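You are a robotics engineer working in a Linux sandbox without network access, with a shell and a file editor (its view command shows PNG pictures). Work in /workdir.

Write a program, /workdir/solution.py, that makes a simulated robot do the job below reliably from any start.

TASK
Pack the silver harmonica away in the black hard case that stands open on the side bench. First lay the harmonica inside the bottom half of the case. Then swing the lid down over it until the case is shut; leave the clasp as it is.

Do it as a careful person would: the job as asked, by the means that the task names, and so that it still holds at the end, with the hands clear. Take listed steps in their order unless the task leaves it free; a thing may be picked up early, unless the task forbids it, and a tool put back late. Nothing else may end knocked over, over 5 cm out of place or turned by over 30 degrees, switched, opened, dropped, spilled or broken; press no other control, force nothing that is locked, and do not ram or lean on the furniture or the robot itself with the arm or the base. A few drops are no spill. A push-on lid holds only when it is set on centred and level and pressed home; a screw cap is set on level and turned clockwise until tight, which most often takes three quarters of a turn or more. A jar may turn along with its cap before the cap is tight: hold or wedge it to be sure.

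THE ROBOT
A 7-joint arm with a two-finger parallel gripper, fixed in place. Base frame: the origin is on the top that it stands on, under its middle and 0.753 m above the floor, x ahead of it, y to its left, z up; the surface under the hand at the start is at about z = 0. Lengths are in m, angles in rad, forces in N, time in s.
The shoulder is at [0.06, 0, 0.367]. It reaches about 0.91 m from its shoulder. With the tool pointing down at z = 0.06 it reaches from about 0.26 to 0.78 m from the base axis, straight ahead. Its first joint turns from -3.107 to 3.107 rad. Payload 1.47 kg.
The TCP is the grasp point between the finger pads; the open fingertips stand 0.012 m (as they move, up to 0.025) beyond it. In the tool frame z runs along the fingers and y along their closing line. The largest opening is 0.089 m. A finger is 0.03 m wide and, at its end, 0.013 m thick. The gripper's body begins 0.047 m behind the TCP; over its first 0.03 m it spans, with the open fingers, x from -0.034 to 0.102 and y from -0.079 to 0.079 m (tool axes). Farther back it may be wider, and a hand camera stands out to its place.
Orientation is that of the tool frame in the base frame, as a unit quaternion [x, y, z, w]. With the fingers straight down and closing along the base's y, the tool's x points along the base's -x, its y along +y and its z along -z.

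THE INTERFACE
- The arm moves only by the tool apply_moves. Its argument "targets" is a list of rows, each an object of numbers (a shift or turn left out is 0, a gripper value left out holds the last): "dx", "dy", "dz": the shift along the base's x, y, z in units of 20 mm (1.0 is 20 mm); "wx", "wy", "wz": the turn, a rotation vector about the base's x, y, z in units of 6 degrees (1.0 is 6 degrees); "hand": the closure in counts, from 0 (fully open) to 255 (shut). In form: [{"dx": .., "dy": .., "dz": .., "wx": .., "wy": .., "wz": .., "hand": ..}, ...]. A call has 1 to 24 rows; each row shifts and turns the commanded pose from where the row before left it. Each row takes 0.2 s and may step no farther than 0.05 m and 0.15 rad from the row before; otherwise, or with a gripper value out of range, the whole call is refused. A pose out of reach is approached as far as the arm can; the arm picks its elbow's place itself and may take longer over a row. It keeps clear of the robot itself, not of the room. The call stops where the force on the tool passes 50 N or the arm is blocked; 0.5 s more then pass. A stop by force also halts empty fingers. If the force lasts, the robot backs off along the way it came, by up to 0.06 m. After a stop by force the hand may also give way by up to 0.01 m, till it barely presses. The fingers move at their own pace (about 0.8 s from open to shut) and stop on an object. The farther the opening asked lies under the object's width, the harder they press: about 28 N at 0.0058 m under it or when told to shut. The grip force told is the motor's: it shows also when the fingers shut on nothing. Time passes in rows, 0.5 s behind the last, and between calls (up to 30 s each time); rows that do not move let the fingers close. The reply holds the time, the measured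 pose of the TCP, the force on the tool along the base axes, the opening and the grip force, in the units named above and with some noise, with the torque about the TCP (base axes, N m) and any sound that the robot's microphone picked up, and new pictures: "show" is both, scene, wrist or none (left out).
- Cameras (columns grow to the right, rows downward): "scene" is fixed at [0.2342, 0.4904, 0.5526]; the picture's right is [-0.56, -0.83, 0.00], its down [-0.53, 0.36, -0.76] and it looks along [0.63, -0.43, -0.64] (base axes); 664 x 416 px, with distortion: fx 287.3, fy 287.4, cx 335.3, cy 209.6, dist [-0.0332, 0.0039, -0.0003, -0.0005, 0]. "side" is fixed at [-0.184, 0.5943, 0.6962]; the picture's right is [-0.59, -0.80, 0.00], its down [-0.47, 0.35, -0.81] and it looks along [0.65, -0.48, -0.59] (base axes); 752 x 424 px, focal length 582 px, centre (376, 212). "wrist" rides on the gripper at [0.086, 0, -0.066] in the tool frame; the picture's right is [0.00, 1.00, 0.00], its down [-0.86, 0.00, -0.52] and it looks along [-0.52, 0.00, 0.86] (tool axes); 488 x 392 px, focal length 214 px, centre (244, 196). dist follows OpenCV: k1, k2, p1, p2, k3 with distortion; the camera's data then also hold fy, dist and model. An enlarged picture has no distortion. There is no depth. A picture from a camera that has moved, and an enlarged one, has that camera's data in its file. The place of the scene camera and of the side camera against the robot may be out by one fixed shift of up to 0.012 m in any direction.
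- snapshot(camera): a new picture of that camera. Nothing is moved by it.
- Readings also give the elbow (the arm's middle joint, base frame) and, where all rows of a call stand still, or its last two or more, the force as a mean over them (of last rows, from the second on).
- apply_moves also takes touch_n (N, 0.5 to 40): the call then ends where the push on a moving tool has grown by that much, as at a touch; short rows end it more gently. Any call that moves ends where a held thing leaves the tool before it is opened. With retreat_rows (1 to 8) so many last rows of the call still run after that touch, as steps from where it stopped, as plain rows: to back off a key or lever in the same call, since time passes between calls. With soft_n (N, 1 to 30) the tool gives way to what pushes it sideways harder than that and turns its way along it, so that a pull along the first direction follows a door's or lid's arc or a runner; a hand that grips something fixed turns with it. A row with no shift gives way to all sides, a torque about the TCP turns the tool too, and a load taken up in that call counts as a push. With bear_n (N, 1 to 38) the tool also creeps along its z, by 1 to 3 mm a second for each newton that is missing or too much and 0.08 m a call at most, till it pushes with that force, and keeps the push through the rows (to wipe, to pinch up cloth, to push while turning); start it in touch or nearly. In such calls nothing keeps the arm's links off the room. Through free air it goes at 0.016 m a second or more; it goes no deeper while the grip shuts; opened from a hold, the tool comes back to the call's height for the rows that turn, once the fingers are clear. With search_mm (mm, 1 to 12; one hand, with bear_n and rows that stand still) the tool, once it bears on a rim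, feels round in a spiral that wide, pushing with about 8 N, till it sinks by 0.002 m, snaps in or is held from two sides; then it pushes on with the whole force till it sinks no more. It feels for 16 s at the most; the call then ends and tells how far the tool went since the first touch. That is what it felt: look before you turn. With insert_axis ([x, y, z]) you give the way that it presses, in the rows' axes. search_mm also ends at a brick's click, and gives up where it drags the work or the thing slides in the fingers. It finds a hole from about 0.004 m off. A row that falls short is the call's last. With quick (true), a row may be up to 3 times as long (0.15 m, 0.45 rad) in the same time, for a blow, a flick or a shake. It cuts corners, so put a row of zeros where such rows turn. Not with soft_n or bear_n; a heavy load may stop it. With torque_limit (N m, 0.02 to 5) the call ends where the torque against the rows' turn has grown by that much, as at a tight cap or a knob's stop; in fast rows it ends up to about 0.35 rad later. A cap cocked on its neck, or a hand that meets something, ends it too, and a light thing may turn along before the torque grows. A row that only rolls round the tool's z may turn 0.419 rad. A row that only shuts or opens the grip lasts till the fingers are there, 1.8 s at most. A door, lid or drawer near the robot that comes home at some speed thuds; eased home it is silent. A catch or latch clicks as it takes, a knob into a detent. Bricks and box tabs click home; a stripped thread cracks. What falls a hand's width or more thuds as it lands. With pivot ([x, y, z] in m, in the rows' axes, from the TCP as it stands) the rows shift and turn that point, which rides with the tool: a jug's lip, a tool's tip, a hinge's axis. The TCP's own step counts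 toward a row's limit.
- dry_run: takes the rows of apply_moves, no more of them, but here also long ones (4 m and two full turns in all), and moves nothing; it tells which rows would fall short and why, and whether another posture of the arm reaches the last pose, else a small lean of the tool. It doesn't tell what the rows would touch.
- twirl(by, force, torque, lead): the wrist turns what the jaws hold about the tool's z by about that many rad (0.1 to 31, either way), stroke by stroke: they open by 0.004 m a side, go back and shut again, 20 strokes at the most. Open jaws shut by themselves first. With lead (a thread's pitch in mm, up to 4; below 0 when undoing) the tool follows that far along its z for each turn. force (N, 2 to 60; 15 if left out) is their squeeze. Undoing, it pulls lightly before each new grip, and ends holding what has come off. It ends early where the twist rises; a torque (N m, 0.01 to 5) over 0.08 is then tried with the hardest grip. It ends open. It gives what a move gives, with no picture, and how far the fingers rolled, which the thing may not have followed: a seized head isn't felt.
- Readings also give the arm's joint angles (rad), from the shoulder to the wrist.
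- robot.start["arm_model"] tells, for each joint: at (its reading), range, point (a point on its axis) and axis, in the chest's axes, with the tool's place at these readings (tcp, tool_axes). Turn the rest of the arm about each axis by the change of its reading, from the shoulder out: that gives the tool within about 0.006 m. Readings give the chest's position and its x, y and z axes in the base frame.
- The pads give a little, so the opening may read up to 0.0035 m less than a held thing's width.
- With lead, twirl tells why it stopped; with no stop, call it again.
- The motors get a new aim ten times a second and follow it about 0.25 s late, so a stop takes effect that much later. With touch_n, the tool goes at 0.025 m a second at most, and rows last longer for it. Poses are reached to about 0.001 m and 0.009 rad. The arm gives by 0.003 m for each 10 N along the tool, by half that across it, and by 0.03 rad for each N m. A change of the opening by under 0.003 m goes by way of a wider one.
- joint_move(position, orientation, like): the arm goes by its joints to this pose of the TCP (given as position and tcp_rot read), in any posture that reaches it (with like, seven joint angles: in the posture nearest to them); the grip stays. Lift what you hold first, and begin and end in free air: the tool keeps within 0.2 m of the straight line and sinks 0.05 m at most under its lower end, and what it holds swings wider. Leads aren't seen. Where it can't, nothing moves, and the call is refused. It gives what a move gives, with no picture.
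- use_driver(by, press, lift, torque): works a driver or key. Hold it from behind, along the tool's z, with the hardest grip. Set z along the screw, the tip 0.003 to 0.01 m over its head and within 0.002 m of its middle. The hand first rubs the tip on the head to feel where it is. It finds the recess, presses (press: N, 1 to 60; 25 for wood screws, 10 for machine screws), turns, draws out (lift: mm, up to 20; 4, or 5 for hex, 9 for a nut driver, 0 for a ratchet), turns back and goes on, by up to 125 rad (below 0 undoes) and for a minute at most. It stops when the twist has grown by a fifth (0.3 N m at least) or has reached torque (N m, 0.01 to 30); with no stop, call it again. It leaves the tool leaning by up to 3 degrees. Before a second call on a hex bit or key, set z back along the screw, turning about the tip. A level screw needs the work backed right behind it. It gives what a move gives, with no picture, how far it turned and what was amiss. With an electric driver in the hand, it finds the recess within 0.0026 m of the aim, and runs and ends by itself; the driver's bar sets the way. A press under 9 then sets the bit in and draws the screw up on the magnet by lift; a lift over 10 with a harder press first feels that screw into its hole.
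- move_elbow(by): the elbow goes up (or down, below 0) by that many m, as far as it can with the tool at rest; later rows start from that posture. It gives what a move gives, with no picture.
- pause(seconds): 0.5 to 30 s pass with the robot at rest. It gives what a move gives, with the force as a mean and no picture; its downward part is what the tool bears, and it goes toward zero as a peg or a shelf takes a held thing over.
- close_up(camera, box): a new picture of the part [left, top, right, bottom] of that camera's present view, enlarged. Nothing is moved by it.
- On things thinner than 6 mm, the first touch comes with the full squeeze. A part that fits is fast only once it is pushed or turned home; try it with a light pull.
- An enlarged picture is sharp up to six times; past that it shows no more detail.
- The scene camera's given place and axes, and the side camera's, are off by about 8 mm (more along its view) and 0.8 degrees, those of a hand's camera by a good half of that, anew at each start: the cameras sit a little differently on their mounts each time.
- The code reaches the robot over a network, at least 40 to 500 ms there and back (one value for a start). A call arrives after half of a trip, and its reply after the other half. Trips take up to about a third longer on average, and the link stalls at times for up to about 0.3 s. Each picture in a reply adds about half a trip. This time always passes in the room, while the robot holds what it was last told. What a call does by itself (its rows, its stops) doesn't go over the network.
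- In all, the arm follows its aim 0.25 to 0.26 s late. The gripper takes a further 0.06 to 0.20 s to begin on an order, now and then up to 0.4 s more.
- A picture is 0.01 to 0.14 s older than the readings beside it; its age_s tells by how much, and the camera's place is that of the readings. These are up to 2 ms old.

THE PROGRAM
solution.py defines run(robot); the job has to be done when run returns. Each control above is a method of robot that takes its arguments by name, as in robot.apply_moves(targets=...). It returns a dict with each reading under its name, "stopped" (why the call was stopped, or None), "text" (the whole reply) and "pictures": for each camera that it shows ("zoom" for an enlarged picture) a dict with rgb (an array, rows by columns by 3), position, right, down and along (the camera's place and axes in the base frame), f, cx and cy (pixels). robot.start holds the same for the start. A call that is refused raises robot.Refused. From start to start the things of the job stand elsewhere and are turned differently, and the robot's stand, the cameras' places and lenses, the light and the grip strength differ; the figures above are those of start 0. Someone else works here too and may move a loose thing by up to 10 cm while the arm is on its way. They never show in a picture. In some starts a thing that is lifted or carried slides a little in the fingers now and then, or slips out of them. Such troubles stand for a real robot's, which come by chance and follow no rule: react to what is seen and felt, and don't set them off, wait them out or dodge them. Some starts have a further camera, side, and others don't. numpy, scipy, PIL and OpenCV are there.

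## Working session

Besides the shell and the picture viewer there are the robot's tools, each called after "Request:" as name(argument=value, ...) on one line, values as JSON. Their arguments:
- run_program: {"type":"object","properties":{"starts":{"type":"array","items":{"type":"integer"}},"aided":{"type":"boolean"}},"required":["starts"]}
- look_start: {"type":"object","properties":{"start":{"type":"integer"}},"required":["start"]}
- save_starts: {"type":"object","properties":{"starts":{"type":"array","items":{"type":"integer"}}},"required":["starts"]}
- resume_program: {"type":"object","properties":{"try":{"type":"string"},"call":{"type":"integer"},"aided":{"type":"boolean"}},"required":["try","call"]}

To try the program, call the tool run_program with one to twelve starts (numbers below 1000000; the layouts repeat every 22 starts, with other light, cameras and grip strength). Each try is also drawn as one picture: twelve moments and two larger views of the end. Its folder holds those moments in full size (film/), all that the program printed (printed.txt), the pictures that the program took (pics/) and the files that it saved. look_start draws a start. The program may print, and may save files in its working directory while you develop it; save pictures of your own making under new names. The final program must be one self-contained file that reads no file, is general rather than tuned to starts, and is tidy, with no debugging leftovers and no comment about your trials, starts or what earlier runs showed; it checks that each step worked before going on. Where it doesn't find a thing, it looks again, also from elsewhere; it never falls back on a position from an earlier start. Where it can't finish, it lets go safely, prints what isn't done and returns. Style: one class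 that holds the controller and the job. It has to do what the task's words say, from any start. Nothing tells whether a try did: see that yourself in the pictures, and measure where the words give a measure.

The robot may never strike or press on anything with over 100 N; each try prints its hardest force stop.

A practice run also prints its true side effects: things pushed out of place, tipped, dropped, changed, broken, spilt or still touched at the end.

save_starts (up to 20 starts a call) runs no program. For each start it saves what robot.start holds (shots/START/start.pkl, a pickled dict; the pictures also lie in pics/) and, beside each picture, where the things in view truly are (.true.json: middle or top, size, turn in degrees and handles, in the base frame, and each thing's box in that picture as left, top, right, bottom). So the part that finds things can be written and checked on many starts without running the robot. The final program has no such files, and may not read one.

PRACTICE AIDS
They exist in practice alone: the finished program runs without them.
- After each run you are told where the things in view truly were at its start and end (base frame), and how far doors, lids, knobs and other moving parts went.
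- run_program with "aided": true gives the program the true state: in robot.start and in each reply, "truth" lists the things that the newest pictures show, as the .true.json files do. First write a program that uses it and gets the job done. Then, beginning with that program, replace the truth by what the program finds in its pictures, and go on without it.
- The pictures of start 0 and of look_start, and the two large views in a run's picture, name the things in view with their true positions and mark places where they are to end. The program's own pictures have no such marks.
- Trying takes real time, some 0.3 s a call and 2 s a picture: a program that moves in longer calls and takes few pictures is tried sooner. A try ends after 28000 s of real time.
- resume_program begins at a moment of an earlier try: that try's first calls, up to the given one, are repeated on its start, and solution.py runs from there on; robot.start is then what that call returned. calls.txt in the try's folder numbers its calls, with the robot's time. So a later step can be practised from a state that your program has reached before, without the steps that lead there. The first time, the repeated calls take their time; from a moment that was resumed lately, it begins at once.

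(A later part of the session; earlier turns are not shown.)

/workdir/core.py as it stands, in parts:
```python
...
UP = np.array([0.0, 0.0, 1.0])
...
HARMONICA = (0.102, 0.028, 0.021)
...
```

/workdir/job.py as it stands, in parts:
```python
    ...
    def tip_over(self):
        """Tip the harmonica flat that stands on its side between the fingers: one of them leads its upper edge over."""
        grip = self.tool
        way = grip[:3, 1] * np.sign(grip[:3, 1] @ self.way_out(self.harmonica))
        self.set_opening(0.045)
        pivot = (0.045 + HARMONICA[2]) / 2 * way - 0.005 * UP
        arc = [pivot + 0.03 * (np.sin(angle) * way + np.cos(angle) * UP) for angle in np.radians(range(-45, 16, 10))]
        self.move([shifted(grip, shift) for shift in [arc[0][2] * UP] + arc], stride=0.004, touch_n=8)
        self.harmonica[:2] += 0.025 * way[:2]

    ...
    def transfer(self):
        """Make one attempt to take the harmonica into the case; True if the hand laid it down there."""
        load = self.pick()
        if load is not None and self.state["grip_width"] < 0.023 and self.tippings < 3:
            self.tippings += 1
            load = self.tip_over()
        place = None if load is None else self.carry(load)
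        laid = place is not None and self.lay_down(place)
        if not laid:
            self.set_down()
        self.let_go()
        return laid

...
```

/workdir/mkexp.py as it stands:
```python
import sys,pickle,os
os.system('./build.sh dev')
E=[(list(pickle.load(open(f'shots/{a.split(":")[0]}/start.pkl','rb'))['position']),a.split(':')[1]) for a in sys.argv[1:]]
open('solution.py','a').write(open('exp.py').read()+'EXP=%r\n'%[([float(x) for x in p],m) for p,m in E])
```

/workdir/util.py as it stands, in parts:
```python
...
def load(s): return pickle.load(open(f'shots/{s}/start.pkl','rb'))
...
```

```bash
cd /workdir && grep "TRUE\|tip_over\|>> pick\| pick apply.*w 0.02" runs/015_start10/trace.txt | uniq | cut -c1-170 | sed -n 1,50p; cat shots/10/pics/*wrist.true.json | python3 -c "
import json,sys
for t in json.load(sys.stdin):
    if 'harm' in t['name']: print(t)"
```

```text
   TRUE H [0.189, 0.289, 0.014] -61.0 90 C [0.3, 0.343, 0.01] -15.0
   TRUE H [0.154, 0.205, 0.014] -61.0 90 C [0.3, 0.343, 0.01] -15.0
>> pick None C [0.2969, 0.3456, 1.3072, 1.5677] H [0.1881, 0.2853, 2.0752, 0.021, 0.028, 0.0]
   TRUE H [0.154, 0.205, 0.014] -61.0 90 C [0.3, 0.343, 0.01] -15.0
>> pick None C [0.2969, 0.3456, 1.3072, 1.5677] H [0.1488, 0.2006, 2.0752, 0.021, 0.028, 0.0]
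   TRUE H [0.176, 0.216, 0.014] -61.0 90 C [0.3, 0.343, 0.01] -15.0
56 pick apply t188 [0.1573, 0.2427, 0.0315] F [0.0, 0.3, 1.1] w 0.0214 [1.3, 0.3, -0.1, 2.7, -0.3, 0.3, -0.2]
>> pick pose C [0.2969, 0.3456, 1.3072, 1.5677] H [0.1749, 0.2083, 2.0702, 0.021, 0.028, 0.0]
57 tip_over apply t190 [0.1573, 0.2427, 0.0315] F [0.1, -0.1, -0.5] w 0.0451 [1.3, 0.3, -0.1, 2.7, -0.3, 0.3, -0.2]
58 tip_over apply t195 [0.1987, 0.249, 0.0546] F [-0.2, 1.0, -1.1] w 0.0451 [1.2, 0.3, -0.1, 2.7, -0.3, 0.4, -0.3]
>> tip_over None C [0.2969, 0.3456, 1.3072, 1.5677] H [0.1996, 0.212, 2.0702, 0.021, 0.028, 0.0]
   TRUE H [0.168, 0.216, 0.014] -88.0 90 C [0.3, 0.343, 0.01] -15.0
76 pick apply t229 [0.165, 0.2484, 0.0309] F [-0.3, 0.5, 0.8] w 0.0208 [1.2, 0.4, -0.0, 2.7, -0.3, 0.3, -0.1]
>> pick pose C [0.2969, 0.3456, 1.3072, 1.5677] H [0.1663, 0.2104, 1.6155, 0.021, 0.028, 0.0]
77 tip_over apply t231 [0.165, 0.2485, 0.0308] F [0.2, -0.4, -0.3] w 0.0453 [1.2, 0.4, -0.0, 2.7, -0.3, 0.3, -0.1]
78 tip_over apply t236 [0.206, 0.25, 0.0551] F [-0.1, 0.2, 0.6] w 0.0453 [1.1, 0.3, -0.0, 2.7, -0.3, 0.4, -0.2]
>> tip_over None C [0.2969, 0.3456, 1.3072, 1.5677] H [0.1913, 0.2114, 1.6155, 0.021, 0.028, 0.0]
   TRUE H [0.172, 0.216, 0.014] -93.0 90 C [0.3, 0.343, 0.01] -15.0
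96 pick apply t269 [0.1718, 0.248, 0.0326] F [-1.2, 0.6, 0.4] w 0.0207 [1.2, 0.4, -0.0, 2.7, -0.2, 0.4, -0.1]
>> pick pose C [0.2969, 0.3456, 1.3072, 1.5677] H [0.1701, 0.209, 1.5146, 0.021, 0.028, 0.0]
97 tip_over apply t271 [0.1718, 0.248, 0.0326] F [-0.2, 0.8, -0.3] w 0.0455 [1.2, 0.4, -0.0, 2.7, -0.2, 0.4, -0.1]
98 tip_over apply t276 [0.2129, 0.2463, 0.0565] F [0.7, 0.5, -0.5] w 0.0455 [1.1, 0.3, -0.0, 2.7, -0.2, 0.4, -0.2]
>> tip_over None C [0.2969, 0.3456, 1.3072, 1.5677] H [0.195, 0.2075, 1.5146, 0.021, 0.028, 0.0]
   TRUE H [0.174, 0.216, 0.014] -97.0 90 C [0.3, 0.343, 0.01] -15.0
117 pick apply t310 [0.1763, 0.2477, 0.0291] F [-0.6, -0.9, 0.2] w 0.021 [1.1, 0.4, -0.0, 2.8, -0.2, 0.2, -0.1]
>> pick pose C [0.2969, 0.3456, 1.3072, 1.5677] H [0.1711, 0.2099, 1.4263, 0.021, 0.028, 0.0]
   TRUE H [0.198, 0.263, 0.054] -143.0 90 C [0.3, 0.343, 0.01] -15.0
   TRUE H [0.198, 0.264, 0.054] -143.0 90 C [0.3, 0.343, 0.01] -15.0
   TRUE H [0.293, 0.342, 0.055] 45.0 91 C [0.3, 0.343, 0.01] -15.0
   TRUE H [0.293, 0.343, 0.055] 45.0 90 C [0.3, 0.343, 0.01] -15.0
   TRUE H [0.294, 0.34, 0.02] 45.0 90 C [0.3, 0.343, 0.01] -15.0Traceback (most recent call last):
  File "<string>", line 4, in <module>
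    if 'harm' in t['name']: print(t)
                 ~^^^^^^^^
TypeError: string indices must be integers, not 'str'
```

```bash
cd /workdir && python3 - <<'E'
s=open('job.py').read()
s=s.replace('''        pivot = (0.045 + HARMONICA[2]) / 2 * way - 0.005 * UP
        arc = [pivot + 0.03 * (np.sin(angle) * way + np.cos(angle) * UP) for angle in np.radians(range(-45, 16, 10))]
''','''        pivot = (0.045 + HARMONICA[2]) / 2 * way - 0.005 * UP
        arc = [pivot + 0.028 * (np.sin(angle) * way + np.cos(angle) * UP) for angle in np.radians(range(-50, 21, 10))]
''')
s=s.replace('''self.state["grip_width"] < 0.023 and self.tippings < 3:''','''self.state["grip_width"] < 0.023 and abs(load[0, 3]) < 0.016:''')
s=s.replace('''            self.tippings += 1
''','')
open('job.py','w').write(s)
E
python3 mkexp.py 1:side 4:side 7:side 13:side
```

```text
1187 solution.py
```

Request:
run_program(starts=[1,4,7,13], aided=true)

```text
start 1: the program ran to its end; ended at 216 s after 126 calls; force stops 0; side effects: none; picture: runs/016_start1/film.png
truly, at the start (base frame, m): harmonica middle [0.526, 0.54, 0.011], turned -138.0 degrees; hard case middle [0.198, 0.343, 0.01], turned 52.0 degrees; hard case lid middle [0.118, 0.404, 0.103], turned to 90.0 degrees (shut 0.0, open 110.0)
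truly, at the end (base frame, m): harmonica middle [0.193, 0.351, 0.017], turned 172.0 degrees; hard case middle [0.198, 0.343, 0.01], turned 52.0 degrees; hard case lid middle [0.195, 0.344, 0.034], turned to -0.0 degrees (shut 0.0, open 110.0); hard case clasp middle [0.276, 0.302, 0.023], slid to 0.016 (shut 0.0, open 0.016); clap pad middle [0.419, 0.197, 0.035], slid to -0.0 (shut 0.0, open 0.002); hat pad middle [0.454, 0.226, 0.035], slid to -0.0 (shut 0.0, open 0.002); record button middle [0.333, 0.077, 0.032], slid to -0.0 (shut 0.0, open 0.002); snare pad middle [0.49, 0.255, 0.035], slid to -0.0 (shut 0.0, open 0.002)
truly, parts that move: hard case lid turns from 0 (shut) to 110 (open) degrees: 90 at the start, -0 to 90 on the way, -0 at the end; hard case clasp slides from 0 (shut) to 16 (open) mm: 16 at the start, 16 to 16 on the way, 16 at the end; clap pad slides from 0 (shut) to 2 (open) mm: -0 at the start, -0 to -0 on the way, -0 at the end; hat pad slides from 0 (shut) to 2 (open) mm: -0 at the start, -0 to -0 on the way, -0 at the end; record button slides from 0 (shut) to 2 (open) mm: -0 at the start, -0 to -0 on the way, -0 at the end; snare pad slides from 0 (shut) to 2 (open) mm: -0 at the start, -0 to -0 on the way, -0 at the end; kick pad slides from 0 (shut) to 2 (open) mm: -0 at the start, -0 to -0 on the way, -0 at the end; drum machine power switch slides from 0 (shut) to 11 (open) mm: 0 at the start, 0 to 0 on the way, 0 at the end
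The harmonica is in the case, and the lid is shut.

start 4: the program ran to its end; ended at 932 s after 484 calls; force stops 0; side effects: none; picture: runs/016_start4/film.png
truly, at the start (base frame, m): harmonica middle [0.437, 0.526, 0.011], turned -35.0 degrees; hard case middle [0.278, 0.188, 0.01], turned 37.0 degrees; hard case lid middle [0.217, 0.268, 0.103], turned to 90.0 degrees (shut 0.0, open 110.0)
truly, at the end (base frame, m): harmonica middle [0.406, 0.364, 0.014], turned -20.0 degrees; hard case middle [0.267, 0.187, 0.01], turned 49.0 degrees; hard case lid middle [0.191, 0.253, 0.103], turned to 90.0 degrees (shut 0.0, open 110.0); snare pad middle [0.632, 0.325, 0.035], slid to -0.0 (shut 0.0, open 0.002); kick pad middle [0.667, 0.354, 0.035], slid to -0.0 (shut 0.0, open 0.002); drum machine power switch middle [0.7, 0.329, 0.035], slid to 0.0 (shut 0.0, open 0.011); hat pad middle [0.596, 0.296, 0.035], slid to -0.0 (shut 0.0, open 0.002); tempo knob middle [0.626, 0.228, 0.039], turned to 135.0 degrees (shut 0.0, open 270.0); clap pad middle [0.56, 0.267, 0.035], slid to -0.0 (shut 0.0, open 0.002); drum machine middle [0.636, 0.283, 0.017], turned -141.0 degrees; start button middle [0.596, 0.206, 0.034], slid to -0.0 (shut 0.0, open 0.002); orange usb stick middle [0.673, 0.444, 0.004], turned -135.0 degrees; yellow jack plug middle [0.755, 0.476, 0.007], turned -174.0 degrees; microphone middle [0.82, 0.184, 0.019], turned 122.0 degrees; record button middle [0.474, 0.148, 0.032], slid to -0.0 (shut 0.0, open 0.002); yellow patch lead middle [0.849, 0.423, 0.004]
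truly, parts that move: hard case lid turns from 0 (shut) to 110 (open) degrees: 90 at the start, 89.2 to 90 on the way, 90 at the end; hard case clasp slides from 0 (shut) to 16 (open) mm: 16 at the start, 16 to 16 on the way, 16 at the end; recorder power switch slides from 0 (shut) to 11 (open) mm: 0 at the start, 0 to 0 on the way, 0 at the end; recorder phantom power button slides from 0 (shut) to 2 (open) mm: -0 at the start, -0 to -0 on the way, -0 at the end; play button slides from 0 (shut) to 2 (open) mm: -0 at the start, -0 to -0 on the way, -0 at the end; record button slides from 0 (shut) to 2 (open) mm: -0 at the start, -0 to -0 on the way, -0 at the end; clap pad slides from 0 (shut) to 2 (open) mm: -0 at the start, -0 to -0 on the way, -0 at the end; start button slides from 0 (shut) to 2 (open) mm: -0 at the start, -0 to -0 on the way, -0 at the end
Not done: the harmonica is not in the case, and the lid is not shut (the harmonica was not found).

start 7: the program ran to its end; ended at 365 s after 199 calls; force stops 0; side effects: none; picture: runs/016_start7/film.png
truly, at the start (base frame, m): harmonica middle [0.554, 0.586, 0.011], turned 98.0 degrees; hard case middle [0.28, 0.333, 0.01], turned -41.0 degrees; hard case lid middle [0.346, 0.409, 0.103], turned to 90.0 degrees (shut 0.0, open 110.0); clap pad middle [0.489, 0.197, 0.035], slid to -0.0 (shut 0.0, open 0.002); hat pad middle [0.525, 0.226, 0.035], slid to -0.0 (shut 0.0, open 0.002); snare pad middle [0.561, 0.255, 0.035], slid to -0.0 (shut 0.0, open 0.002); tempo knob middle [0.556, 0.158, 0.039], turned to 135.0 degrees (shut 0.0, open 270.0); start button middle [0.525, 0.135, 0.034], slid to -0.0 (shut 0.0, open 0.002); kick pad middle [0.597, 0.284, 0.035],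 slid to -0.0 (shut 0.0, open 0.002); drum machine middle [0.566, 0.212, 0.017], turned -141.0 degrees; record button middle [0.403, 0.077, 0.032], slid to -0.0 (shut 0.0, open 0.002); recorder power switch middle [0.371, 0.076, 0.033], slid to 0.0 (shut 0.0, open 0.011); recorder phantom power button middle [0.389, 0.056, 0.032], slid to -0.0 (shut 0.0, open 0.002); play button middle [0.375, 0.036, 0.032], slid to -0.0 (shut 0.0, open 0.002); field recorder middle [0.41, 0.043, 0.015], turned -124.0 degrees; orange usb stick middle [0.602, 0.373, 0.004], turned -135.0 degrees
truly, at the end (base frame, m): harmonica middle [0.27, 0.32, 0.055], turned -130.0 degrees; hard case middle [0.275, 0.333, 0.01], turned -40.0 degrees; hard case lid middle [0.277, 0.336, 0.034], turned to -0.0 degrees (shut 0.0, open 110.0); hard case clasp middle [0.231, 0.256, 0.023], slid to 0.016 (shut 0.0, open 0.016); clap pad middle [0.489, 0.197, 0.035], slid to -0.0 (shut 0.0, open 0.002); hat pad middle [0.525, 0.226, 0.035], slid to -0.0 (shut 0.0, open 0.002); record button middle [0.403, 0.077, 0.032], slid to -0.0 (shut 0.0, open 0.002); snare pad middle [0.561, 0.255, 0.035], slid to -0.0 (shut 0.0, open 0.002); play button middle [0.375, 0.036, 0.032], slid to -0.0 (shut 0.0, open 0.002); start button middle [0.525, 0.135, 0.034], slid to -0.0 (shut 0.0, open 0.002); tempo knob middle [0.556, 0.158, 0.039], turned to 135.0 degrees (shut 0.0, open 270.0); kick pad middle [0.597, 0.284, 0.035], slid to -0.0 (shut 0.0, open 0.002)
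truly, parts that move: hard case lid turns from 0 (shut) to 110 (open) degrees: 90 at the start, -0 to 90 on the way, -0 at the end; clap pad slides from 0 (shut) to 2 (open) mm: -0 at the start, -0 to -0 on the way, -0 at the end; hat pad slides from 0 (shut) to 2 (open) mm: -0 at the start, -0 to -0 on the way, -0 at the end; snare pad slides from 0 (shut) to 2 (open) mm: -0 at the start, -0 to -0 on the way, -0 at the end; tempo knob turns from 0 (shut) to 270 (open) degrees: 135 at the start, 135 to 135 on the way, 135 at the end; start button slides from 0 (shut) to 2 (open) mm: -0 at the start, -0 to -0 on the way, -0 at the end; kick pad slides from 0 (shut) to 2 (open) mm: -0 at the start, -0 to -0 on the way, -0 at the end; record button slides from 0 (shut) to 2 (open) mm: -0 at the start, -0 to -0 on the way, -0 at the end
Not done: the lid is not shut (the lid could not be shut).

start 13: the program ran to its end; ended at 180 s after 92 calls; force stops 0; side effects: none; picture: runs/016_start13/film.png
truly, at the start (base frame, m): harmonica middle [0.407, 0.491, 0.011], turned 135.0 degrees; hard case middle [0.274, 0.195, 0.01], turned -128.0 degrees; hard case lid middle [0.353, 0.133, 0.103], turned to 90.0 degrees (shut 0.0, open 110.0); record button middle [0.403, 0.077, 0.032], slid to -0.0 (shut 0.0, open 0.002); recorder phantom power button middle [0.389, 0.056, 0.032], slid to -0.0 (shut 0.0, open 0.002); play button middle [0.375, 0.036, 0.032], slid to -0.0 (shut 0.0, open 0.002); clap pad middle [0.489, 0.197, 0.035], slid to -0.0 (shut 0.0, open 0.002); field recorder middle [0.41, 0.043, 0.015], turned -124.0 degrees; start button middle [0.525, 0.135, 0.034], slid to -0.0 (shut 0.0, open 0.002); hat pad middle [0.525,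 0.226, 0.035], slid to -0.0 (shut 0.0, open 0.002); tempo knob middle [0.556, 0.158, 0.039], turned to 135.0 degrees (shut 0.0, open 270.0); hard case clasp middle [0.196, 0.236, 0.023], slid to 0.016 (shut 0.0, open 0.016); snare pad middle [0.561, 0.255, 0.035], slid to -0.0 (shut 0.0, open 0.002); headphone plug middle [0.278, -0.019, 0.006], turned 45.0 degrees; drum machine middle [0.566, 0.212, 0.017], turned -141.0 degrees; microphone plug middle [0.537, -0.008, 0.009], turned 15.0 degrees
truly, at the end (base frame, m): harmonica middle [0.275, 0.191, 0.017], turned 128.0 degrees; hard case middle [0.274, 0.195, 0.01], turned -128.0 degrees; hard case lid middle [0.276, 0.194, 0.034], turned to -0.0 degrees (shut 0.0, open 110.0); hard case clasp middle [0.196, 0.236, 0.023], slid to 0.016 (shut 0.0, open 0.016); record button middle [0.403, 0.077, 0.032], slid to -0.0 (shut 0.0, open 0.002); clap pad middle [0.489, 0.197, 0.035], slid to -0.0 (shut 0.0, open 0.002); recorder phantom power button middle [0.389, 0.056, 0.032], slid to -0.0 (shut 0.0, open 0.002); play button middle [0.375, 0.036, 0.032], slid to -0.0 (shut 0.0, open 0.002); hat pad middle [0.525, 0.226, 0.035], slid to -0.0 (shut 0.0, open 0.002); start button middle [0.525, 0.135, 0.034], slid to -0.0 (shut 0.0, open 0.002); field recorder middle [0.41, 0.043, 0.015], turned -124.0 degrees; tempo knob middle [0.556, 0.158, 0.039], turned to 135.0 degrees (shut 0.0, open 270.0); snare pad middle [0.561, 0.255, 0.035], slid to -0.0 (shut 0.0, open 0.002); headphone plug middle [0.278, -0.019, 0.006], turned 45.0 degrees; drum machine middle [0.566, 0.212, 0.017], turned -141.0 degrees; kick pad middle [0.597, 0.284, 0.035], slid to -0.0 (shut 0.0, open 0.002)
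truly, parts that move: hard case lid turns from 0 (shut) to 110 (open) degrees: 90 at the start, -0 to 90 on the way, -0 at the end; record button slides from 0 (shut) to 2 (open) mm: -0 at the start, -0 to -0 on the way, -0 at the end; recorder phantom power button slides from 0 (shut) to 2 (open) mm: -0 at the start, -0 to -0 on the way, -0 at the end; play button slides from 0 (shut) to 2 (open) mm: -0 at the start, -0 to -0 on the way, -0 at the end; clap pad slides from 0 (shut) to 2 (open) mm: -0 at the start, -0 to -0 on the way, -0 at the end; start button slides from 0 (shut) to 2 (open) mm: -0 at the start, -0 to -0 on the way, -0 at the end; hat pad slides from 0 (shut) to 2 (open) mm: -0 at the start, -0 to -0 on the way, -0 at the end; tempo knob turns from 0 (shut) to 270 (open) degrees: 135 at the start, 135 to 135 on the way, 135 at the end
The harmonica is in the case, and the lid is shut.
```

```bash
cd /workdir && for r in 1 4 7 13; do echo == $r; grep "TRUE H\|>> tip_over\|>> pick\|>> carry\|EXP\|>> drag\|>> lay\|heard\|>> swing\|>> inspect" runs/016_start$r/trace.txt | sed 's/ C \[.*H \[/ H [/; s/ C \[[^]]*\] [-0-9.]*$//' | uniq | cut -c1-130 | head -70; done
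```

```text
== 1
   TRUE H [0.526, 0.54, 0.011] -138.0 0
>> inspect True H [0.5284, 0.5407, 0.7336, 0.028, 0.021, 0.0] room -0.3445
   TRUE H [0.526, 0.54, 0.011] -138.0 0
   TRUE H [0.569, 0.488, 0.011] -136.0 0
>> pick None H [0.5286, 0.5404, 0.7344, 0.028, 0.021, 0.0]
   TRUE H [0.569, 0.488, 0.011] -136.0 0
>> inspect True H [0.5712, 0.488, 0.7651, 0.028, 0.021, 0.0] room -0.3403
   TRUE H [0.569, 0.488, 0.011] -136.0 0
>> pick pose H [0.5707, 0.4874, 0.7678, 0.028, 0.021, 0.0]
EXP side
   TRUE H [0.58, 0.469, 0.011] -138.0 0
>> inspect True H [0.5829, 0.4694, 0.7175, 0.028, 0.021, 0.0] room -0.3386
   TRUE H [0.58, 0.469, 0.011] -138.0 0
>> pick pose H [0.5824, 0.4678, 0.712, 0.028, 0.021, 0.0]
>> carry None H [0.4463, 0.4606, 0.712, 0.028, 0.021, 0.0]
   TRUE H [0.509, 0.462, 0.011] -134.0 0
>> inspect True H [0.5103, 0.4624, 0.802, 0.028, 0.021, 0.0] room -0.2805
   TRUE H [0.509, 0.462, 0.011] -134.0 0
>> pick pose H [0.5109, 0.4621, 0.8009, 0.028, 0.021, 0.0]
   TRUE H [0.351, 0.404, 0.049] -161.0 0
   TRUE H [0.192, 0.35, 0.052] 172.0 0
>> carry pose H [0.1943, 0.3487, 0.8009, 0.028, 0.021, 0.0]
>> lay_down True H [0.1943, 0.3487, 0.8009, 0.028, 0.021, 0.0]
   TRUE H [0.193, 0.351, 0.017] 172.0 0
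>> inspect True H [0.1953, 0.3522, 3.0245, 0.028, 0.021, 0.0065] room 0.0204
   TRUE H [0.193, 0.351, 0.017] 172.0 0
>> swing_lid True H [0.1953, 0.3522, 3.0245, 0.028, 0.021, 0.0065]
   TRUE H [0.193, 0.351, 0.017] 172.0 0
== 4
   TRUE H [0.437, 0.526, 0.011] -35.0 0
>> inspect True H [0.4356, 0.5245, 2.5268, 0.028, 0.021, 0.0] room -0.2957
>> drag None H [0.4356, 0.5245, 2.5268, 0.028, 0.021, 0.0]
>> pick None H [0.4356, 0.5245, 2.5268, 0.028, 0.021, 0.0]
   TRUE H [0.482, 0.523, 0.011] -35.0 0
>> inspect True H [0.4812, 0.5223, 2.5333, 0.028, 0.021, 0.0] room -0.3289
   TRUE H [0.482, 0.523, 0.011] -35.0 0
>> pick pose H [0.4809, 0.5241, 2.5567, 0.028, 0.021, 0.0]
EXP side
   TRUE H [0.45, 0.519, 0.014] -68.0 90
>> inspect True H [0.4462, 0.5216, 1.9644, 0.021, 0.028, 0.0] room -0.3114
>> drag None H [0.4462, 0.5216, 1.9644, 0.021, 0.028, 0.0]
>> pick None H [0.4462, 0.5216, 1.9644, 0.021, 0.028, 0.0]
   TRUE H [0.471, 0.527, 0.014] -69.0 90
>> inspect True H [0.4682, 0.5277, 1.9405, 0.021, 0.028, 0.0] room -0.3303
>> drag None H [0.4682, 0.5277, 1.9405, 0.021, 0.028, 0.0]
>> pick None H [0.4682, 0.5277, 1.9405, 0.021, 0.028, 0.0]
   TRUE H [0.492, 0.537, 0.014] -64.0 90
>> inspect True H [0.4886, 0.5375, 2.0337, 0.021, 0.028, 0.0] room -0.3467
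   TRUE H [0.492, 0.537, 0.014] -64.0 90
>> pick pose H [0.4898, 0.5358, 2.0348, 0.021, 0.028, 0.0]
>> carry None H [0.4855, 0.5261, 2.0348, 0.021, 0.028, 0.0]
   TRUE H [0.488, 0.536, 0.014] -63.0 90
>> inspect True H [0.4841, 0.5369, 2.0454, 0.021, 0.028, 0.0] room -0.3429
   TRUE H [0.488, 0.536, 0.014] -63.0 90
>> pick pose H [0.4861, 0.5368, 2.0485, 0.021, 0.028, 0.0]
>> carry None H [0.3918, 0.3362, 2.0485, 0.021, 0.028, 0.0]
   TRUE H [0.42, 0.385, 0.014] -31.0 90
>> inspect True H [0.4165, 0.3872, 2.5971, 0.021, 0.028, 0.0] room -0.1981
   TRUE H [0.42, 0.385, 0.014] -31.0 90
>> pick pose H [0.4173, 0.3856, 2.6037, 0.021, 0.028, 0.0]
>> tip_over None H [0.4046, 0.364, 2.6037, 0.021, 0.028, 0.0]
   TRUE H [0.407, 0.363, 0.014] -28.0 90
>> inspect True H [0.4062, 0.3613, 2.6556, 0.021, 0.028, 0.0] room -0.1768
   TRUE H [0.407, 0.363, 0.014] -28.0 90
>> pick pose H [0.4057, 0.3633, 2.6567, 0.021, 0.028, 0.0]
>> tip_over None H [0.3941, 0.3411, 2.6567, 0.021, 0.028, 0.0]
   TRUE H [0.394, 0.337, 0.014] -27.0 90
>> inspect False H [0.3941, 0.3411, 2.6567, 0.021, 0.028, 0.0]
   TRUE H [0.394, 0.337, 0.014] -27.0 90
>> inspect True H [0.393, 0.3382, 2.6796, 0.021, 0.028, 0.0] room -0.1534
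   TRUE H [0.394, 0.337, 0.014] -27.0 90
>> pick pose H [0.3917, 0.3372, 2.6868, 0.021, 0.028, 0.0]
>> tip_over None H [0.4027, 0.3596, 2.6868, 0.021, 0.028, 0.0]
   TRUE H [0.408, 0.363, 0.014] -26.0 90
>> inspect True H [0.4033, 0.3627, 2.6932, 0.021, 0.028, 0.0] room -0.1768
   TRUE H [0.408, 0.363, 0.014] -26.0 90
>> pick pose H [0.4065, 0.3627, 2.6977, 0.021, 0.028, 0.0]
>> tip_over None H [0.3957, 0.3401, 2.6977, 0.021, 0.028, 0.0]
   TRUE H [0.403, 0.353, 0.014] -25.0 90
>> inspect True H [0.3988, 0.3558, 2.7179, 0.021, 0.028, 0.0] room -0.1699
   TRUE H [0.403, 0.353, 0.014] -25.0 90
>> pick pose H [0.3997, 0.3541, 2.7095, 0.021, 0.028, 0.0]
>> tip_over None H [0.3893, 0.3314, 2.7095, 0.021, 0.028, 0.0]
   TRUE H [0.389, 0.324, 0.014] -25.0 90
>> inspect True H [0.3785, 0.3265, 2.7331, 0.021, 0.028, 0.0] room -0.1368
   TRUE H [0.389, 0.324, 0.014] -25.0 90
>> pick pose H [0.3854, 0.3243, 2.7146, 0.021, 0.028, 0.0]
>> tip_over None H [0.3958, 0.347, 2.7146, 0.021, 0.028, 0.0]
   TRUE H [0.401, 0.35, 0.014] -25.0 90
>> inspect False H [0.3958, 0.347, 2.7146, 0.021, 0.028, 0.0]
   TRUE H [0.401, 0.35, 0.014] -25.0 90
>> inspect True H [0.3945, 0.3536, 2.7244, 0.021, 0.028, 0.0] room -0.1654
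   TRUE H [0.401, 0.35, 0.014] -25.0 90
>> pick pose H [0.3975, 0.3505, 2.7239, 0.021, 0.028, 0.0]
>> tip_over None H [0.3874, 0.3277, 2.7239, 0.021, 0.028, 0.0]
   TRUE H [0.389, 0.325, 0.014] -21.0 90
>> inspect False H [0.3874, 0.3277, 2.7239, 0.021, 0.028, 0.0]
   TRUE H [0.389, 0.325, 0.014] -21.0 90
>> inspect True H [0.3942, 0.3238, 2.7943, 0.021, 0.028, 0.0] room -0.1500
== 7
   TRUE H [0.554, 0.586, 0.011] 98.0 0
>> inspect True H [0.5539, 0.5865, 1.7224, 0.028, 0.021, 0.0] room -0.2995
   TRUE H [0.554, 0.586, 0.011] 98.0 0
>> pick pose H [0.553, 0.5855, 1.7169, 0.028, 0.021, 0.0]
EXP side
28 start apply t52 [0.5524, 0.5782, 0.079] F [0.6, 0.3, -1.4] w 0.0282 [0.8, 1.4, 0.2, 1.3, 0.3, -0.9, -1.7] heard: thud
   TRUE H [0.61, 0.612, 0.014] 159.0 90
>> inspect True H [0.6057, 0.6147, 2.7817, 0.021, 0.028, 0.0] room -0.3397
>> drag None H [0.6057, 0.6147, 2.7817, 0.021, 0.028, 0.0]
>> pick None H [0.6057, 0.6147, 2.7817, 0.021, 0.028, 0.0]
   TRUE H [0.6, 0.59, 0.014] 158.0 90
>> inspect True H [0.5988, 0.5934, 2.761, 0.021, 0.028, 0.0] room -0.3213
   TRUE H [0.6, 0.59, 0.014] 158.0 90
>> pick pose H [0.6031, 0.5883, 2.7551, 0.021, 0.028, 0.0]
>> tip_over None H [0.6087, 0.5639, 2.7551, 0.021, 0.028, 0.0]
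   TRUE H [0.604, 0.583, 0.014] -164.0 90
>> inspect True H [0.6018, 0.5852, 0.2776, 0.021, 0.028, 0.0] room -0.3344
   TRUE H [0.604, 0.583, 0.014] -164.0 90
>> pick pose H [0.6066, 0.5842, 0.2686, 0.021, 0.028, 0.0]
   TRUE H [0.461, 0.351, 0.225] -138.0 90
   TRUE H [0.462, 0.351, 0.225] -138.0 90
   TRUE H [0.286, 0.335, 0.223] -131.0 90
>> carry pose H [0.2876, 0.3372, 0.2686, 0.021, 0.028, 0.0]
>> lay_down True H [0.2876, 0.3372, 0.2686, 0.021, 0.028, 0.0]
   TRUE H [0.282, 0.335, 0.056] -130.0 92
>> inspect True H [0.2832, 0.3388, 0.8725, 0.021, 0.028, 0.0065] room 0.0171
   TRUE H [0.282, 0.335, 0.056] -130.0 92
>> swing_lid False H [0.2832, 0.3388, 0.8725, 0.021, 0.028, 0.0065]
   TRUE H [0.279, 0.332, 0.056] -130.0 92
>> swing_lid False H [0.2832, 0.3388, 0.8725, 0.021, 0.028, 0.0065]
   TRUE H [0.275, 0.329, 0.056] -130.0 91
>> swing_lid False H [0.2832, 0.3388, 0.8725, 0.021, 0.028, 0.0065]
   TRUE H [0.273, 0.324, 0.056] -130.0 91
>> swing_lid False H [0.2832, 0.3388, 0.8725, 0.021, 0.028, 0.0065]
   TRUE H [0.27, 0.32, 0.055] -130.0 91
== 13
   TRUE H [0.407, 0.491, 0.011] 135.0 0
>> inspect True H [0.4043, 0.4901, 2.3522, 0.028, 0.021, 0.0] room -0.2725
   TRUE H [0.407, 0.491, 0.011] 135.0 0
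>> pick pose H [0.4061, 0.4911, 2.3585, 0.028, 0.021, 0.0]
EXP side
   TRUE H [0.408, 0.495, 0.011] 144.0 0
>> inspect True H [0.4072, 0.4941, 2.503, 0.028, 0.021, 0.0] room -0.2702
   TRUE H [0.408, 0.495, 0.011] 144.0 0
>> pick pose H [0.407, 0.4948, 2.5091, 0.028, 0.021, 0.0]
   TRUE H [0.346, 0.338, 0.05] 131.0 0
   TRUE H [0.346, 0.338, 0.049] 131.0 0
   TRUE H [0.275, 0.19, 0.05] 127.0 0
>> carry pose H [0.2764, 0.1917, 2.5091, 0.028, 0.021, 0.0]
>> lay_down True H [0.2764, 0.1917, 2.5091, 0.028, 0.021, 0.0]
   TRUE H [0.275, 0.191, 0.017] 128.0 0
>> inspect True H [0.2719, 0.1928, 2.2249, 0.028, 0.021, 0.0065] room 0.0174
   TRUE H [0.275, 0.191, 0.017] 128.0 0
>> swing_lid True H [0.2719, 0.1928, 2.2249, 0.028, 0.021, 0.0065]
   TRUE H [0.275, 0.191, 0.017] 128.0 0
```

View /workdir/runs/016_start7/film.png

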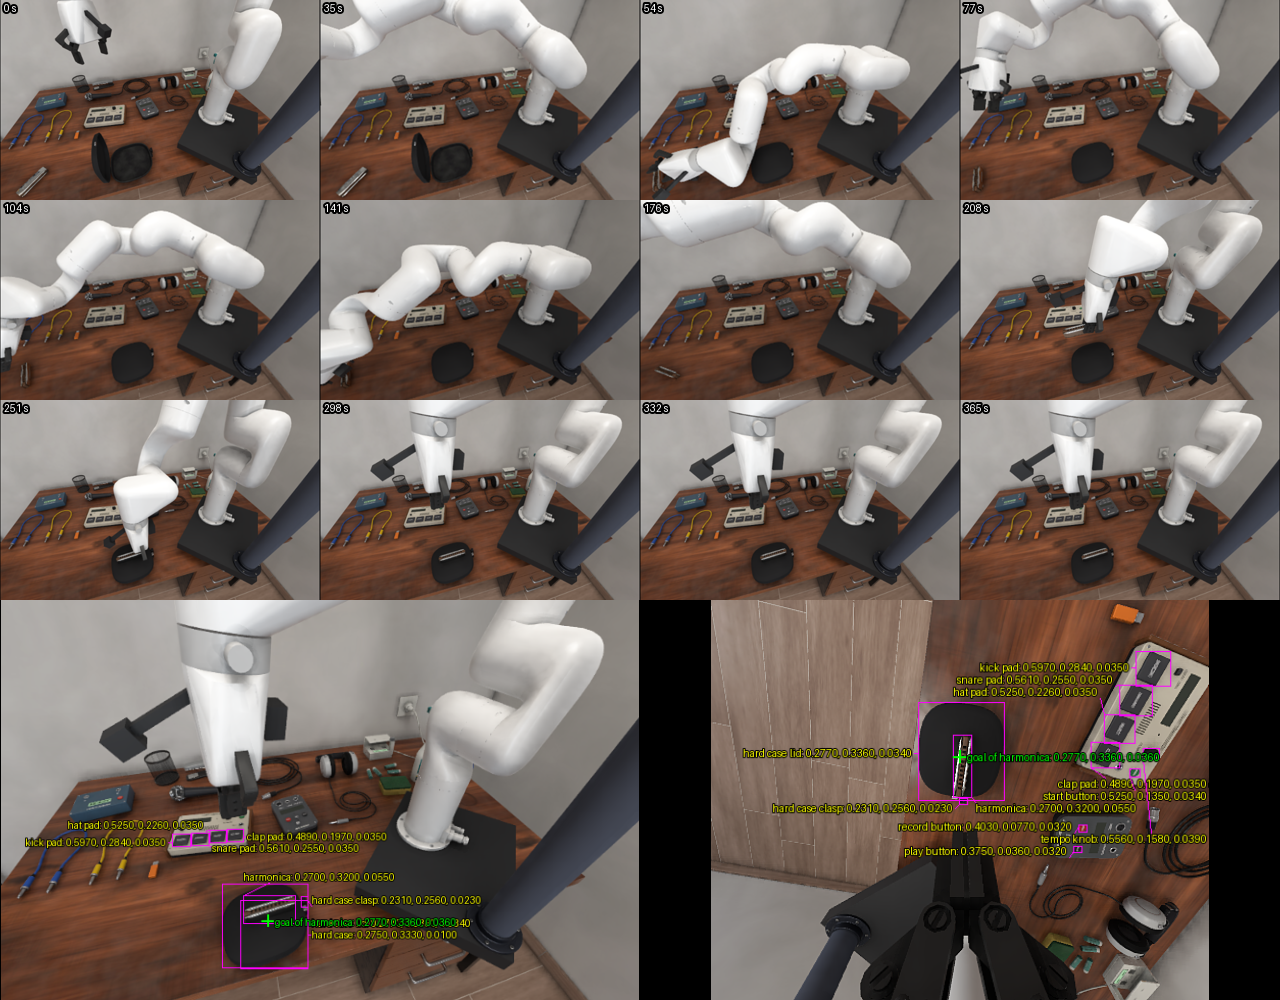

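```bash
cd /workdir && grep -v "pic \|agree\|fit \|shifts\|rails\|sight_h" runs/016_start4/trace.txt | uniq | cut -c1-165 | sed -n 8,135p | grep -v " inspect apply\| inspect joint\|watch_h"; grep "TRUE" runs/016_start4/trace.txt | sed 's/.* C /C /' | uniq -c
```

```text
   TRUE H [0.437, 0.526, 0.011] -35.0 0 C [0.278, 0.188, 0.01] 37.0
>> follow_case True C [0.2723, 0.189, 2.2031, 1.5684] H None
   TRUE H [0.437, 0.526, 0.011] -35.0 0 C [0.278, 0.188, 0.01] 37.0
>> find_case view C [0.2723, 0.189, 2.2031, 1.5684] H None
   TRUE H [0.437, 0.526, 0.011] -35.0 0 C [0.278, 0.188, 0.01] 37.0
   TRUE H [0.437, 0.526, 0.011] -35.0 0 C [0.278, 0.188, 0.01] 37.0
>> inspect True C [0.2723, 0.189, 2.2031, 1.5684] H [0.4356, 0.5245, 2.5268, 0.028, 0.021, 0.0] room -0.2957
17 drag joint t34 [0.4354, 0.5244, 0.304] F [0.7, -0.1, -0.4] w 0.089 [0.9, 0.6, 0.0, 1.2, -0.0, 1.3, 0.0]
18 drag apply t36 [0.4354, 0.5245, 0.3025] F [0.5, -0.2, -0.4] w 0.089 [0.9, 0.6, 0.0, 1.2, -0.0, 1.3, 0.0]
20 drag apply t38 [0.4355, 0.5246, 0.3026] F [0.1, -0.8, -0.3] w 0.0 [0.9, 0.6, 0.0, 1.2, -0.0, 1.3, 0.0]
21 drag apply t40 [0.4359, 0.5236, 0.0771] F [0.3, -0.6, 1.5] w 0.0 [0.9, 0.9, 0.0, 1.4, -0.0, 0.8, 0.0]
22 drag apply t44 [0.4358, 0.5264, 0.0452] F [-0.4, 0.0, 1.2] w 0.0 [0.9, 1.0, 0.0, 1.4, -0.0, 0.8, 0.0] stopped in row 14: the force on the tool changed by as much 
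23 drag apply t47 [0.4814, 0.5228, 0.0453] F [-1.4, -0.1, 4.4] w 0.0 [0.9, 1.1, 0.0, 1.2, -0.0, 0.9, -0.0]
24 drag apply t48 [0.4809, 0.5222, 0.0726] F [0.5, 0.4, 0.5] w 0.0 [0.9, 1.0, 0.0, 1.2, -0.0, 0.9, -0.0]
>> drag None C [0.2723, 0.189, 2.2031, 1.5684] H [0.4356, 0.5245, 2.5268, 0.028, 0.021, 0.0]
>> pick None C [0.2723, 0.189, 2.2031, 1.5684] H [0.4356, 0.5245, 2.5268, 0.028, 0.021, 0.0]
25 start apply t50 [0.4809, 0.5222, 0.0725] F [1.0, 0.1, 0.3] w 0.0446 [0.9, 1.0, 0.0, 1.2, -0.0, 0.9, -0.0]
26 start apply t52 [0.4806, 0.5229, 0.1213] F [-0.5, 0.7, -0.3] w 0.0446 [0.9, 0.9, 0.0, 1.2, -0.0, 1.0, -0.0]
   TRUE H [0.482, 0.523, 0.011] -35.0 0 C [0.278, 0.188, 0.01] 37.0
>> inspect True C [0.2723, 0.189, 2.2031, 1.5684] H [0.4812, 0.5223, 2.5333, 0.028, 0.021, 0.0] room -0.3289
   grasp [3.142, 0.0, 0.024, 0.0] crowd 0.00
32 pick apply t68 [0.4235, 0.507, 0.2704] F [0.2, -0.3, -0.6] w 0.0446 [0.9, 0.4, 0.0, 1.7, -0.0, 0.9, 0.0]
33 pick joint t71 [0.5013, 0.5079, 0.2745] F [0.0, -0.3, -0.3] w 0.0446 [0.9, 0.8, -0.0, 1.0, 0.0, 1.3, 1.5]
34 pick apply t72 [0.5004, 0.5098, 0.2752] F [0.8, 0.1, 0.5] w 0.0446 [0.9, 0.8, -0.0, 1.0, 0.0, 1.3, 1.5]
36 pick apply t73 [0.5004, 0.5098, 0.2751] F [0.9, -0.1, -0.2] w 0.0521 [0.9, 0.8, -0.0, 1.0, 0.0, 1.3, 1.5]
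37 pick apply t75 [0.5006, 0.5071, 0.1582] F [-0.6, 0.7, 0.3] w 0.0521 [0.9, 0.9, -0.0, 1.2, 0.0, 1.0, 1.5]
   TRUE H [0.482, 0.523, 0.011] -35.0 0 C [0.278, 0.188, 0.01] 37.0
39 pick apply t77 [0.5019, 0.5126, 0.0681] F [0.4, 0.1, -0.4] w 0.0521 [0.9, 1.1, -0.0, 1.2, 0.0, 0.9, 1.5]
   TRUE H [0.482, 0.523, 0.011] -35.0 0 C [0.278, 0.188, 0.01] 37.0
41 pick apply t79 [0.5011, 0.511, 0.058] F [-1.1, 0.4, 0.2] w 0.0521 [0.9, 1.1, -0.0, 1.2, 0.0, 0.9, 1.4]
42 pick apply t81 [0.4999, 0.5109, 0.0275] F [0.3, -0.2, -0.8] w 0.0521 [0.9, 1.1, -0.0, 1.1, 0.0, 0.9, 1.4]
43 pick apply t83 [0.4999, 0.5108, 0.0275] F [0.4, -0.4, 0.0] w 0.0281 [0.9, 1.1, -0.0, 1.1, 0.0, 0.9, 1.4]
>> pick pose C [0.2723, 0.189, 2.2031, 1.5684] H [0.4809, 0.5241, 2.5567, 0.028, 0.021, 0.0]
EXP side
44 start apply t84 [0.5002, 0.5105, 0.0879] F [-0.4, -1.1, -1.2] w 0.0281 [0.9, 1.0, -0.0, 1.2, 0.0, 0.9, 1.4]
46 start apply t88 [0.5004, 0.5107, 0.0731] F [-0.2, 0.1, -0.5] w 0.0281 [0.5, 1.3, 0.3, 1.8, -0.3, -1.0, 1.3]
47 start apply t89 [0.5004, 0.5107, 0.0729] F [0.3, -0.1, -0.3] w 0.05 [0.5, 1.3, 0.3, 1.8, -0.3, -1.0, 1.3]
48 start apply t91 [0.4638, 0.4554, 0.0967] F [0.9, -0.7, -1.1] w 0.05 [0.5, 1.1, 0.3, 2.1, -0.3, -1.2, 1.3]
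49 start apply t94 [0.4993, 0.5123, 0.1678] F [-0.1, 0.5, 0.3] w 0.05 [0.9, 0.9, -0.0, 1.2, 0.0, 1.1, 1.4]
50 start apply t95 [0.4992, 0.5123, 0.1678] F [0.3, 0.0, -0.4] w 0.05 [0.9, 0.9, -0.0, 1.2, 0.0, 1.1, 1.4]
51 start apply t97 [0.4995, 0.5116, 0.2178] F [0.7, 0.9, 0.1] w 0.05 [0.9, 0.8, -0.0, 1.1, 0.0, 1.2, 1.4]
   TRUE H [0.45, 0.519, 0.014] -68.0 90 C [0.267, 0.187, 0.01] 49.0
   TRUE H [0.45, 0.519, 0.014] -68.0 90 C [0.267, 0.187, 0.01] 49.0
>> inspect True C [0.2723, 0.189, 2.2031, 1.5684] H [0.4462, 0.5216, 1.9644, 0.021, 0.028, 0.0] room -0.3114
61 drag apply t118 [0.4141, 0.4413, 0.2703] F [0.6, -0.5, 0.1] w 0.05 [0.9, 0.1, 0.0, 2.3, 0.0, 0.2, 0.0]
62 drag joint t120 [0.4459, 0.5219, 0.3042] F [0.4, -0.7, -0.8] w 0.05 [0.9, 0.7, 0.0, 1.2, -0.0, 1.3, 0.0]
63 drag apply t121 [0.446, 0.5208, 0.304] F [0.0, -0.1, 0.1] w 0.05 [0.9, 0.7, 0.0, 1.2, -0.0, 1.3, 0.0]
65 drag apply t123 [0.446, 0.5213, 0.3043] F [-0.2, -0.6, 0.1] w 0.0 [0.9, 0.7, 0.0, 1.2, -0.0, 1.3, 0.0]
66 drag apply t125 [0.4469, 0.5201, 0.0841] F [-0.4, 0.8, -0.1] w 0.0 [0.9, 0.9, 0.0, 1.4, -0.0, 0.8, 0.0]
67 drag apply t128 [0.4469, 0.5233, 0.0524] F [-0.2, 0.4, 0.5] w 0.0 [0.9, 1.0, 0.0, 1.3, -0.0, 0.8, 0.0] stopped in row 13: the force on the tool changed by as much
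68 drag apply t131 [0.4688, 0.5315, 0.0522] F [-0.1, 0.2, 2.2] w 0.0 [0.9, 1.1, 0.0, 1.2, -0.0, 0.9, 0.0]
69 drag apply t132 [0.4691, 0.5318, 0.08] F [1.4, 0.7, 0.0] w 0.0 [0.9, 1.0, 0.0, 1.2, -0.0, 0.9, 0.0]
>> drag None C [0.2723, 0.189, 2.2031, 1.5684] H [0.4462, 0.5216, 1.9644, 0.021, 0.028, 0.0]
>> pick None C [0.2723, 0.189, 2.2031, 1.5684] H [0.4462, 0.5216, 1.9644, 0.021, 0.028, 0.0]
70 start apply t134 [0.4691, 0.5318, 0.0799] F [0.2, 0.2, -0.3] w 0.0442 [0.9, 1.0, 0.0, 1.2, -0.0, 0.9, 0.0]
71 start apply t136 [0.4687, 0.5319, 0.1309] F [0.4, 0.5, 0.5] w 0.0442 [0.9, 0.9, 0.0, 1.2, -0.0, 1.0, 0.0]
   TRUE H [0.471, 0.527, 0.014] -69.0 90 C [0.267, 0.187, 0.01] 49.0
   TRUE H [0.471, 0.527, 0.014] -69.0 90 C [0.267, 0.187, 0.01] 49.0
>> inspect True C [0.2723, 0.189, 2.2031, 1.5684] H [0.4682, 0.5277, 1.9405, 0.021, 0.028, 0.0] room -0.3303
80 drag joint t154 [0.468, 0.5279, 0.3039] F [-0.8, 0.6, 0.1] w 0.0442 [0.9, 0.8, 0.0, 1.0, -0.0, 1.4, 0.0]
81 drag apply t155 [0.468, 0.528, 0.3041] F [0.4, 0.6, -0.3] w 0.0442 [0.9, 0.8, 0.0, 1.0, -0.0, 1.4, 0.0]
83 drag apply t157 [0.4686, 0.528, 0.3038] F [-0.8, -0.8, 0.0] w 0.0002 [0.9, 0.8, 0.0, 1.0, -0.0, 1.4, 0.0]
84 drag apply t160 [0.4692, 0.5261, 0.0847] F [-0.6, -0.1, -0.5] w 0.0002 [0.9, 1.0, 0.0, 1.3, -0.0, 0.9, 0.0]
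85 drag apply t163 [0.4675, 0.5287, 0.0525] F [0.3, -0.1, 1.5] w 0.0002 [0.9, 1.1, 0.0, 1.2, -0.0, 0.9, 0.0] stopped in row 13: the force on the tool changed by as m
86 drag apply t165 [0.4908, 0.5382, 0.0522] F [-0.9, -0.6, 3.6] w 0.0002 [0.9, 1.2, 0.0, 1.0, -0.0, 0.9, -0.0]
87 drag apply t166 [0.4913, 0.5386, 0.0805] F [0.2, -0.6, -0.6] w 0.0002 [0.9, 1.1, 0.0, 1.1, -0.0, 1.0, -0.0]
>> drag None C [0.2723, 0.189, 2.2031, 1.5684] H [0.4682, 0.5277, 1.9405, 0.021, 0.028, 0.0]
>> pick None C [0.2723, 0.189, 2.2031, 1.5684] H [0.4682, 0.5277, 1.9405, 0.021, 0.028, 0.0]
88 start apply t168 [0.4913, 0.5386, 0.0804] F [-0.5, 0.6, 0.5] w 0.0447 [0.9, 1.1, 0.0, 1.1, -0.0, 1.0, -0.0]
89 start apply t170 [0.49, 0.5374, 0.1301] F [0.3, -0.5, 0.0] w 0.0447 [0.9, 1.0, 0.0, 1.1, -0.0, 1.1, -0.0]
   TRUE H [0.492, 0.537, 0.014] -64.0 90 C [0.267, 0.187, 0.01] 49.0
   TRUE H [0.492, 0.537, 0.014] -64.0 90 C [0.267, 0.187, 0.01] 49.0
>> inspect True C [0.2723, 0.189, 2.2031, 1.5684] H [0.4886, 0.5375, 2.0337, 0.021, 0.028, 0.0] room -0.3467
   grasp [3.142, -0.175, 0.034, 0.0] crowd 0.29
99 pick joint t194 [0.5052, 0.5044, 0.2746] F [0.1, -0.1, -0.4] w 0.0447 [0.8, 0.7, -0.0, 1.2, 0.2, 1.2, 1.8]
100 pick apply t195 [0.5051, 0.5044, 0.2748] F [0.7, 0.3, -0.4] w 0.0447 [0.8, 0.7, -0.0, 1.2, 0.2, 1.2, 1.8]
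102 pick apply t196 [0.5051, 0.5044, 0.2748] F [-0.3, -0.2, -0.5] w 0.0447 [0.8, 0.7, -0.0, 1.2, 0.2, 1.2, 1.8]
103 pick apply t198 [0.5056, 0.5061, 0.1614] F [-0.8, -0.1, -0.4] w 0.0447 [0.8, 0.8, 0.0, 1.3, 0.2, 0.9, 1.8]
   TRUE H [0.492, 0.537, 0.014] -64.0 90 C [0.267, 0.187, 0.01] 49.0
105 pick apply t200 [0.5055, 0.5038, 0.069] F [-0.1, -0.8, 0.2] w 0.0447 [0.8, 1.0, 0.0, 1.3, 0.2, 0.8, 1.8]
   TRUE H [0.492, 0.537, 0.014] -64.0 90 C [0.267, 0.187, 0.01] 49.0
107 pick apply t202 [0.5063, 0.5034, 0.0618] F [0.4, -0.6, 0.0] w 0.0447 [0.8, 1.0, 0.0, 1.3, 0.2, 0.8, 1.8]
108 pick apply t204 [0.5069, 0.5013, 0.0292] F [0.3, -0.3, 0.5] w 0.0447 [0.8, 1.1, 0.0, 1.3, 0.2, 0.7, 1.7]
109 pick apply t206 [0.5069, 0.5013, 0.0292] F [-0.7, -0.9, 0.6] w 0.0215 [0.8, 1.1, 0.0, 1.3, 0.2, 0.7, 1.7]
>> pick pose C [0.2723, 0.189, 2.2031, 1.5684] H [0.4898, 0.5358, 2.0348, 0.021, 0.028, 0.0]
111 carry apply t211 [0.5024, 0.4916, 0.0889] F [0.6, -0.2, 0.5] w 0.0002 [0.8, 0.9, 0.0, 1.4, 0.2, 0.8, 1.8] stopped in row 8: the held thing left the tool; the com
>> carry None C [0.2723, 0.189, 2.2031, 1.5684] H [0.4855, 0.5261, 2.0348, 0.021, 0.028, 0.0]
112 start apply t213 [0.5023, 0.4921, 0.0891] F [0.1, -0.2, 0.3] w 0.0443 [0.8, 0.9, 0.0, 1.4, 0.2, 0.8, 1.8]
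113 start apply t215 [0.5017, 0.4912, 0.1394] F [0.2, 0.2, -1.4] w 0.0443 [0.8, 0.8, 0.0, 1.4, 0.2, 0.9, 1.8]
   TRUE H [0.488, 0.536, 0.014] -63.0 90 C [0.267, 0.187, 0.01] 49.0
   TRUE H [0.488, 0.536, 0.014] -63.0 90 C [0.267, 0.187, 0.01] 49.0
>> inspect True C [0.2723, 0.189, 2.2031, 1.5684] H [0.4841, 0.5369, 2.0454, 0.021, 0.028, 0.0] room -0.3429
   grasp [0.0, 0.698, -0.034, 0.0] crowd 0.44
122 pick joint t237 [0.5053, 0.4963, 0.2747] F [-0.1, 0.4, 0.4] w 0.0443 [0.6, 0.6, 0.1, 1.4, 0.7, 1.1, -1.8]
123 pick apply t238 [0.5044, 0.4961, 0.2758] F [-1.1, -0.3, 0.5] w 0.0443 [0.6, 0.6, 0.1, 1.4, 0.7, 1.1, -1.8]
      9 C [0.278, 0.188, 0.01] 37.0
     84 C [0.267, 0.187, 0.01] 49.0
```

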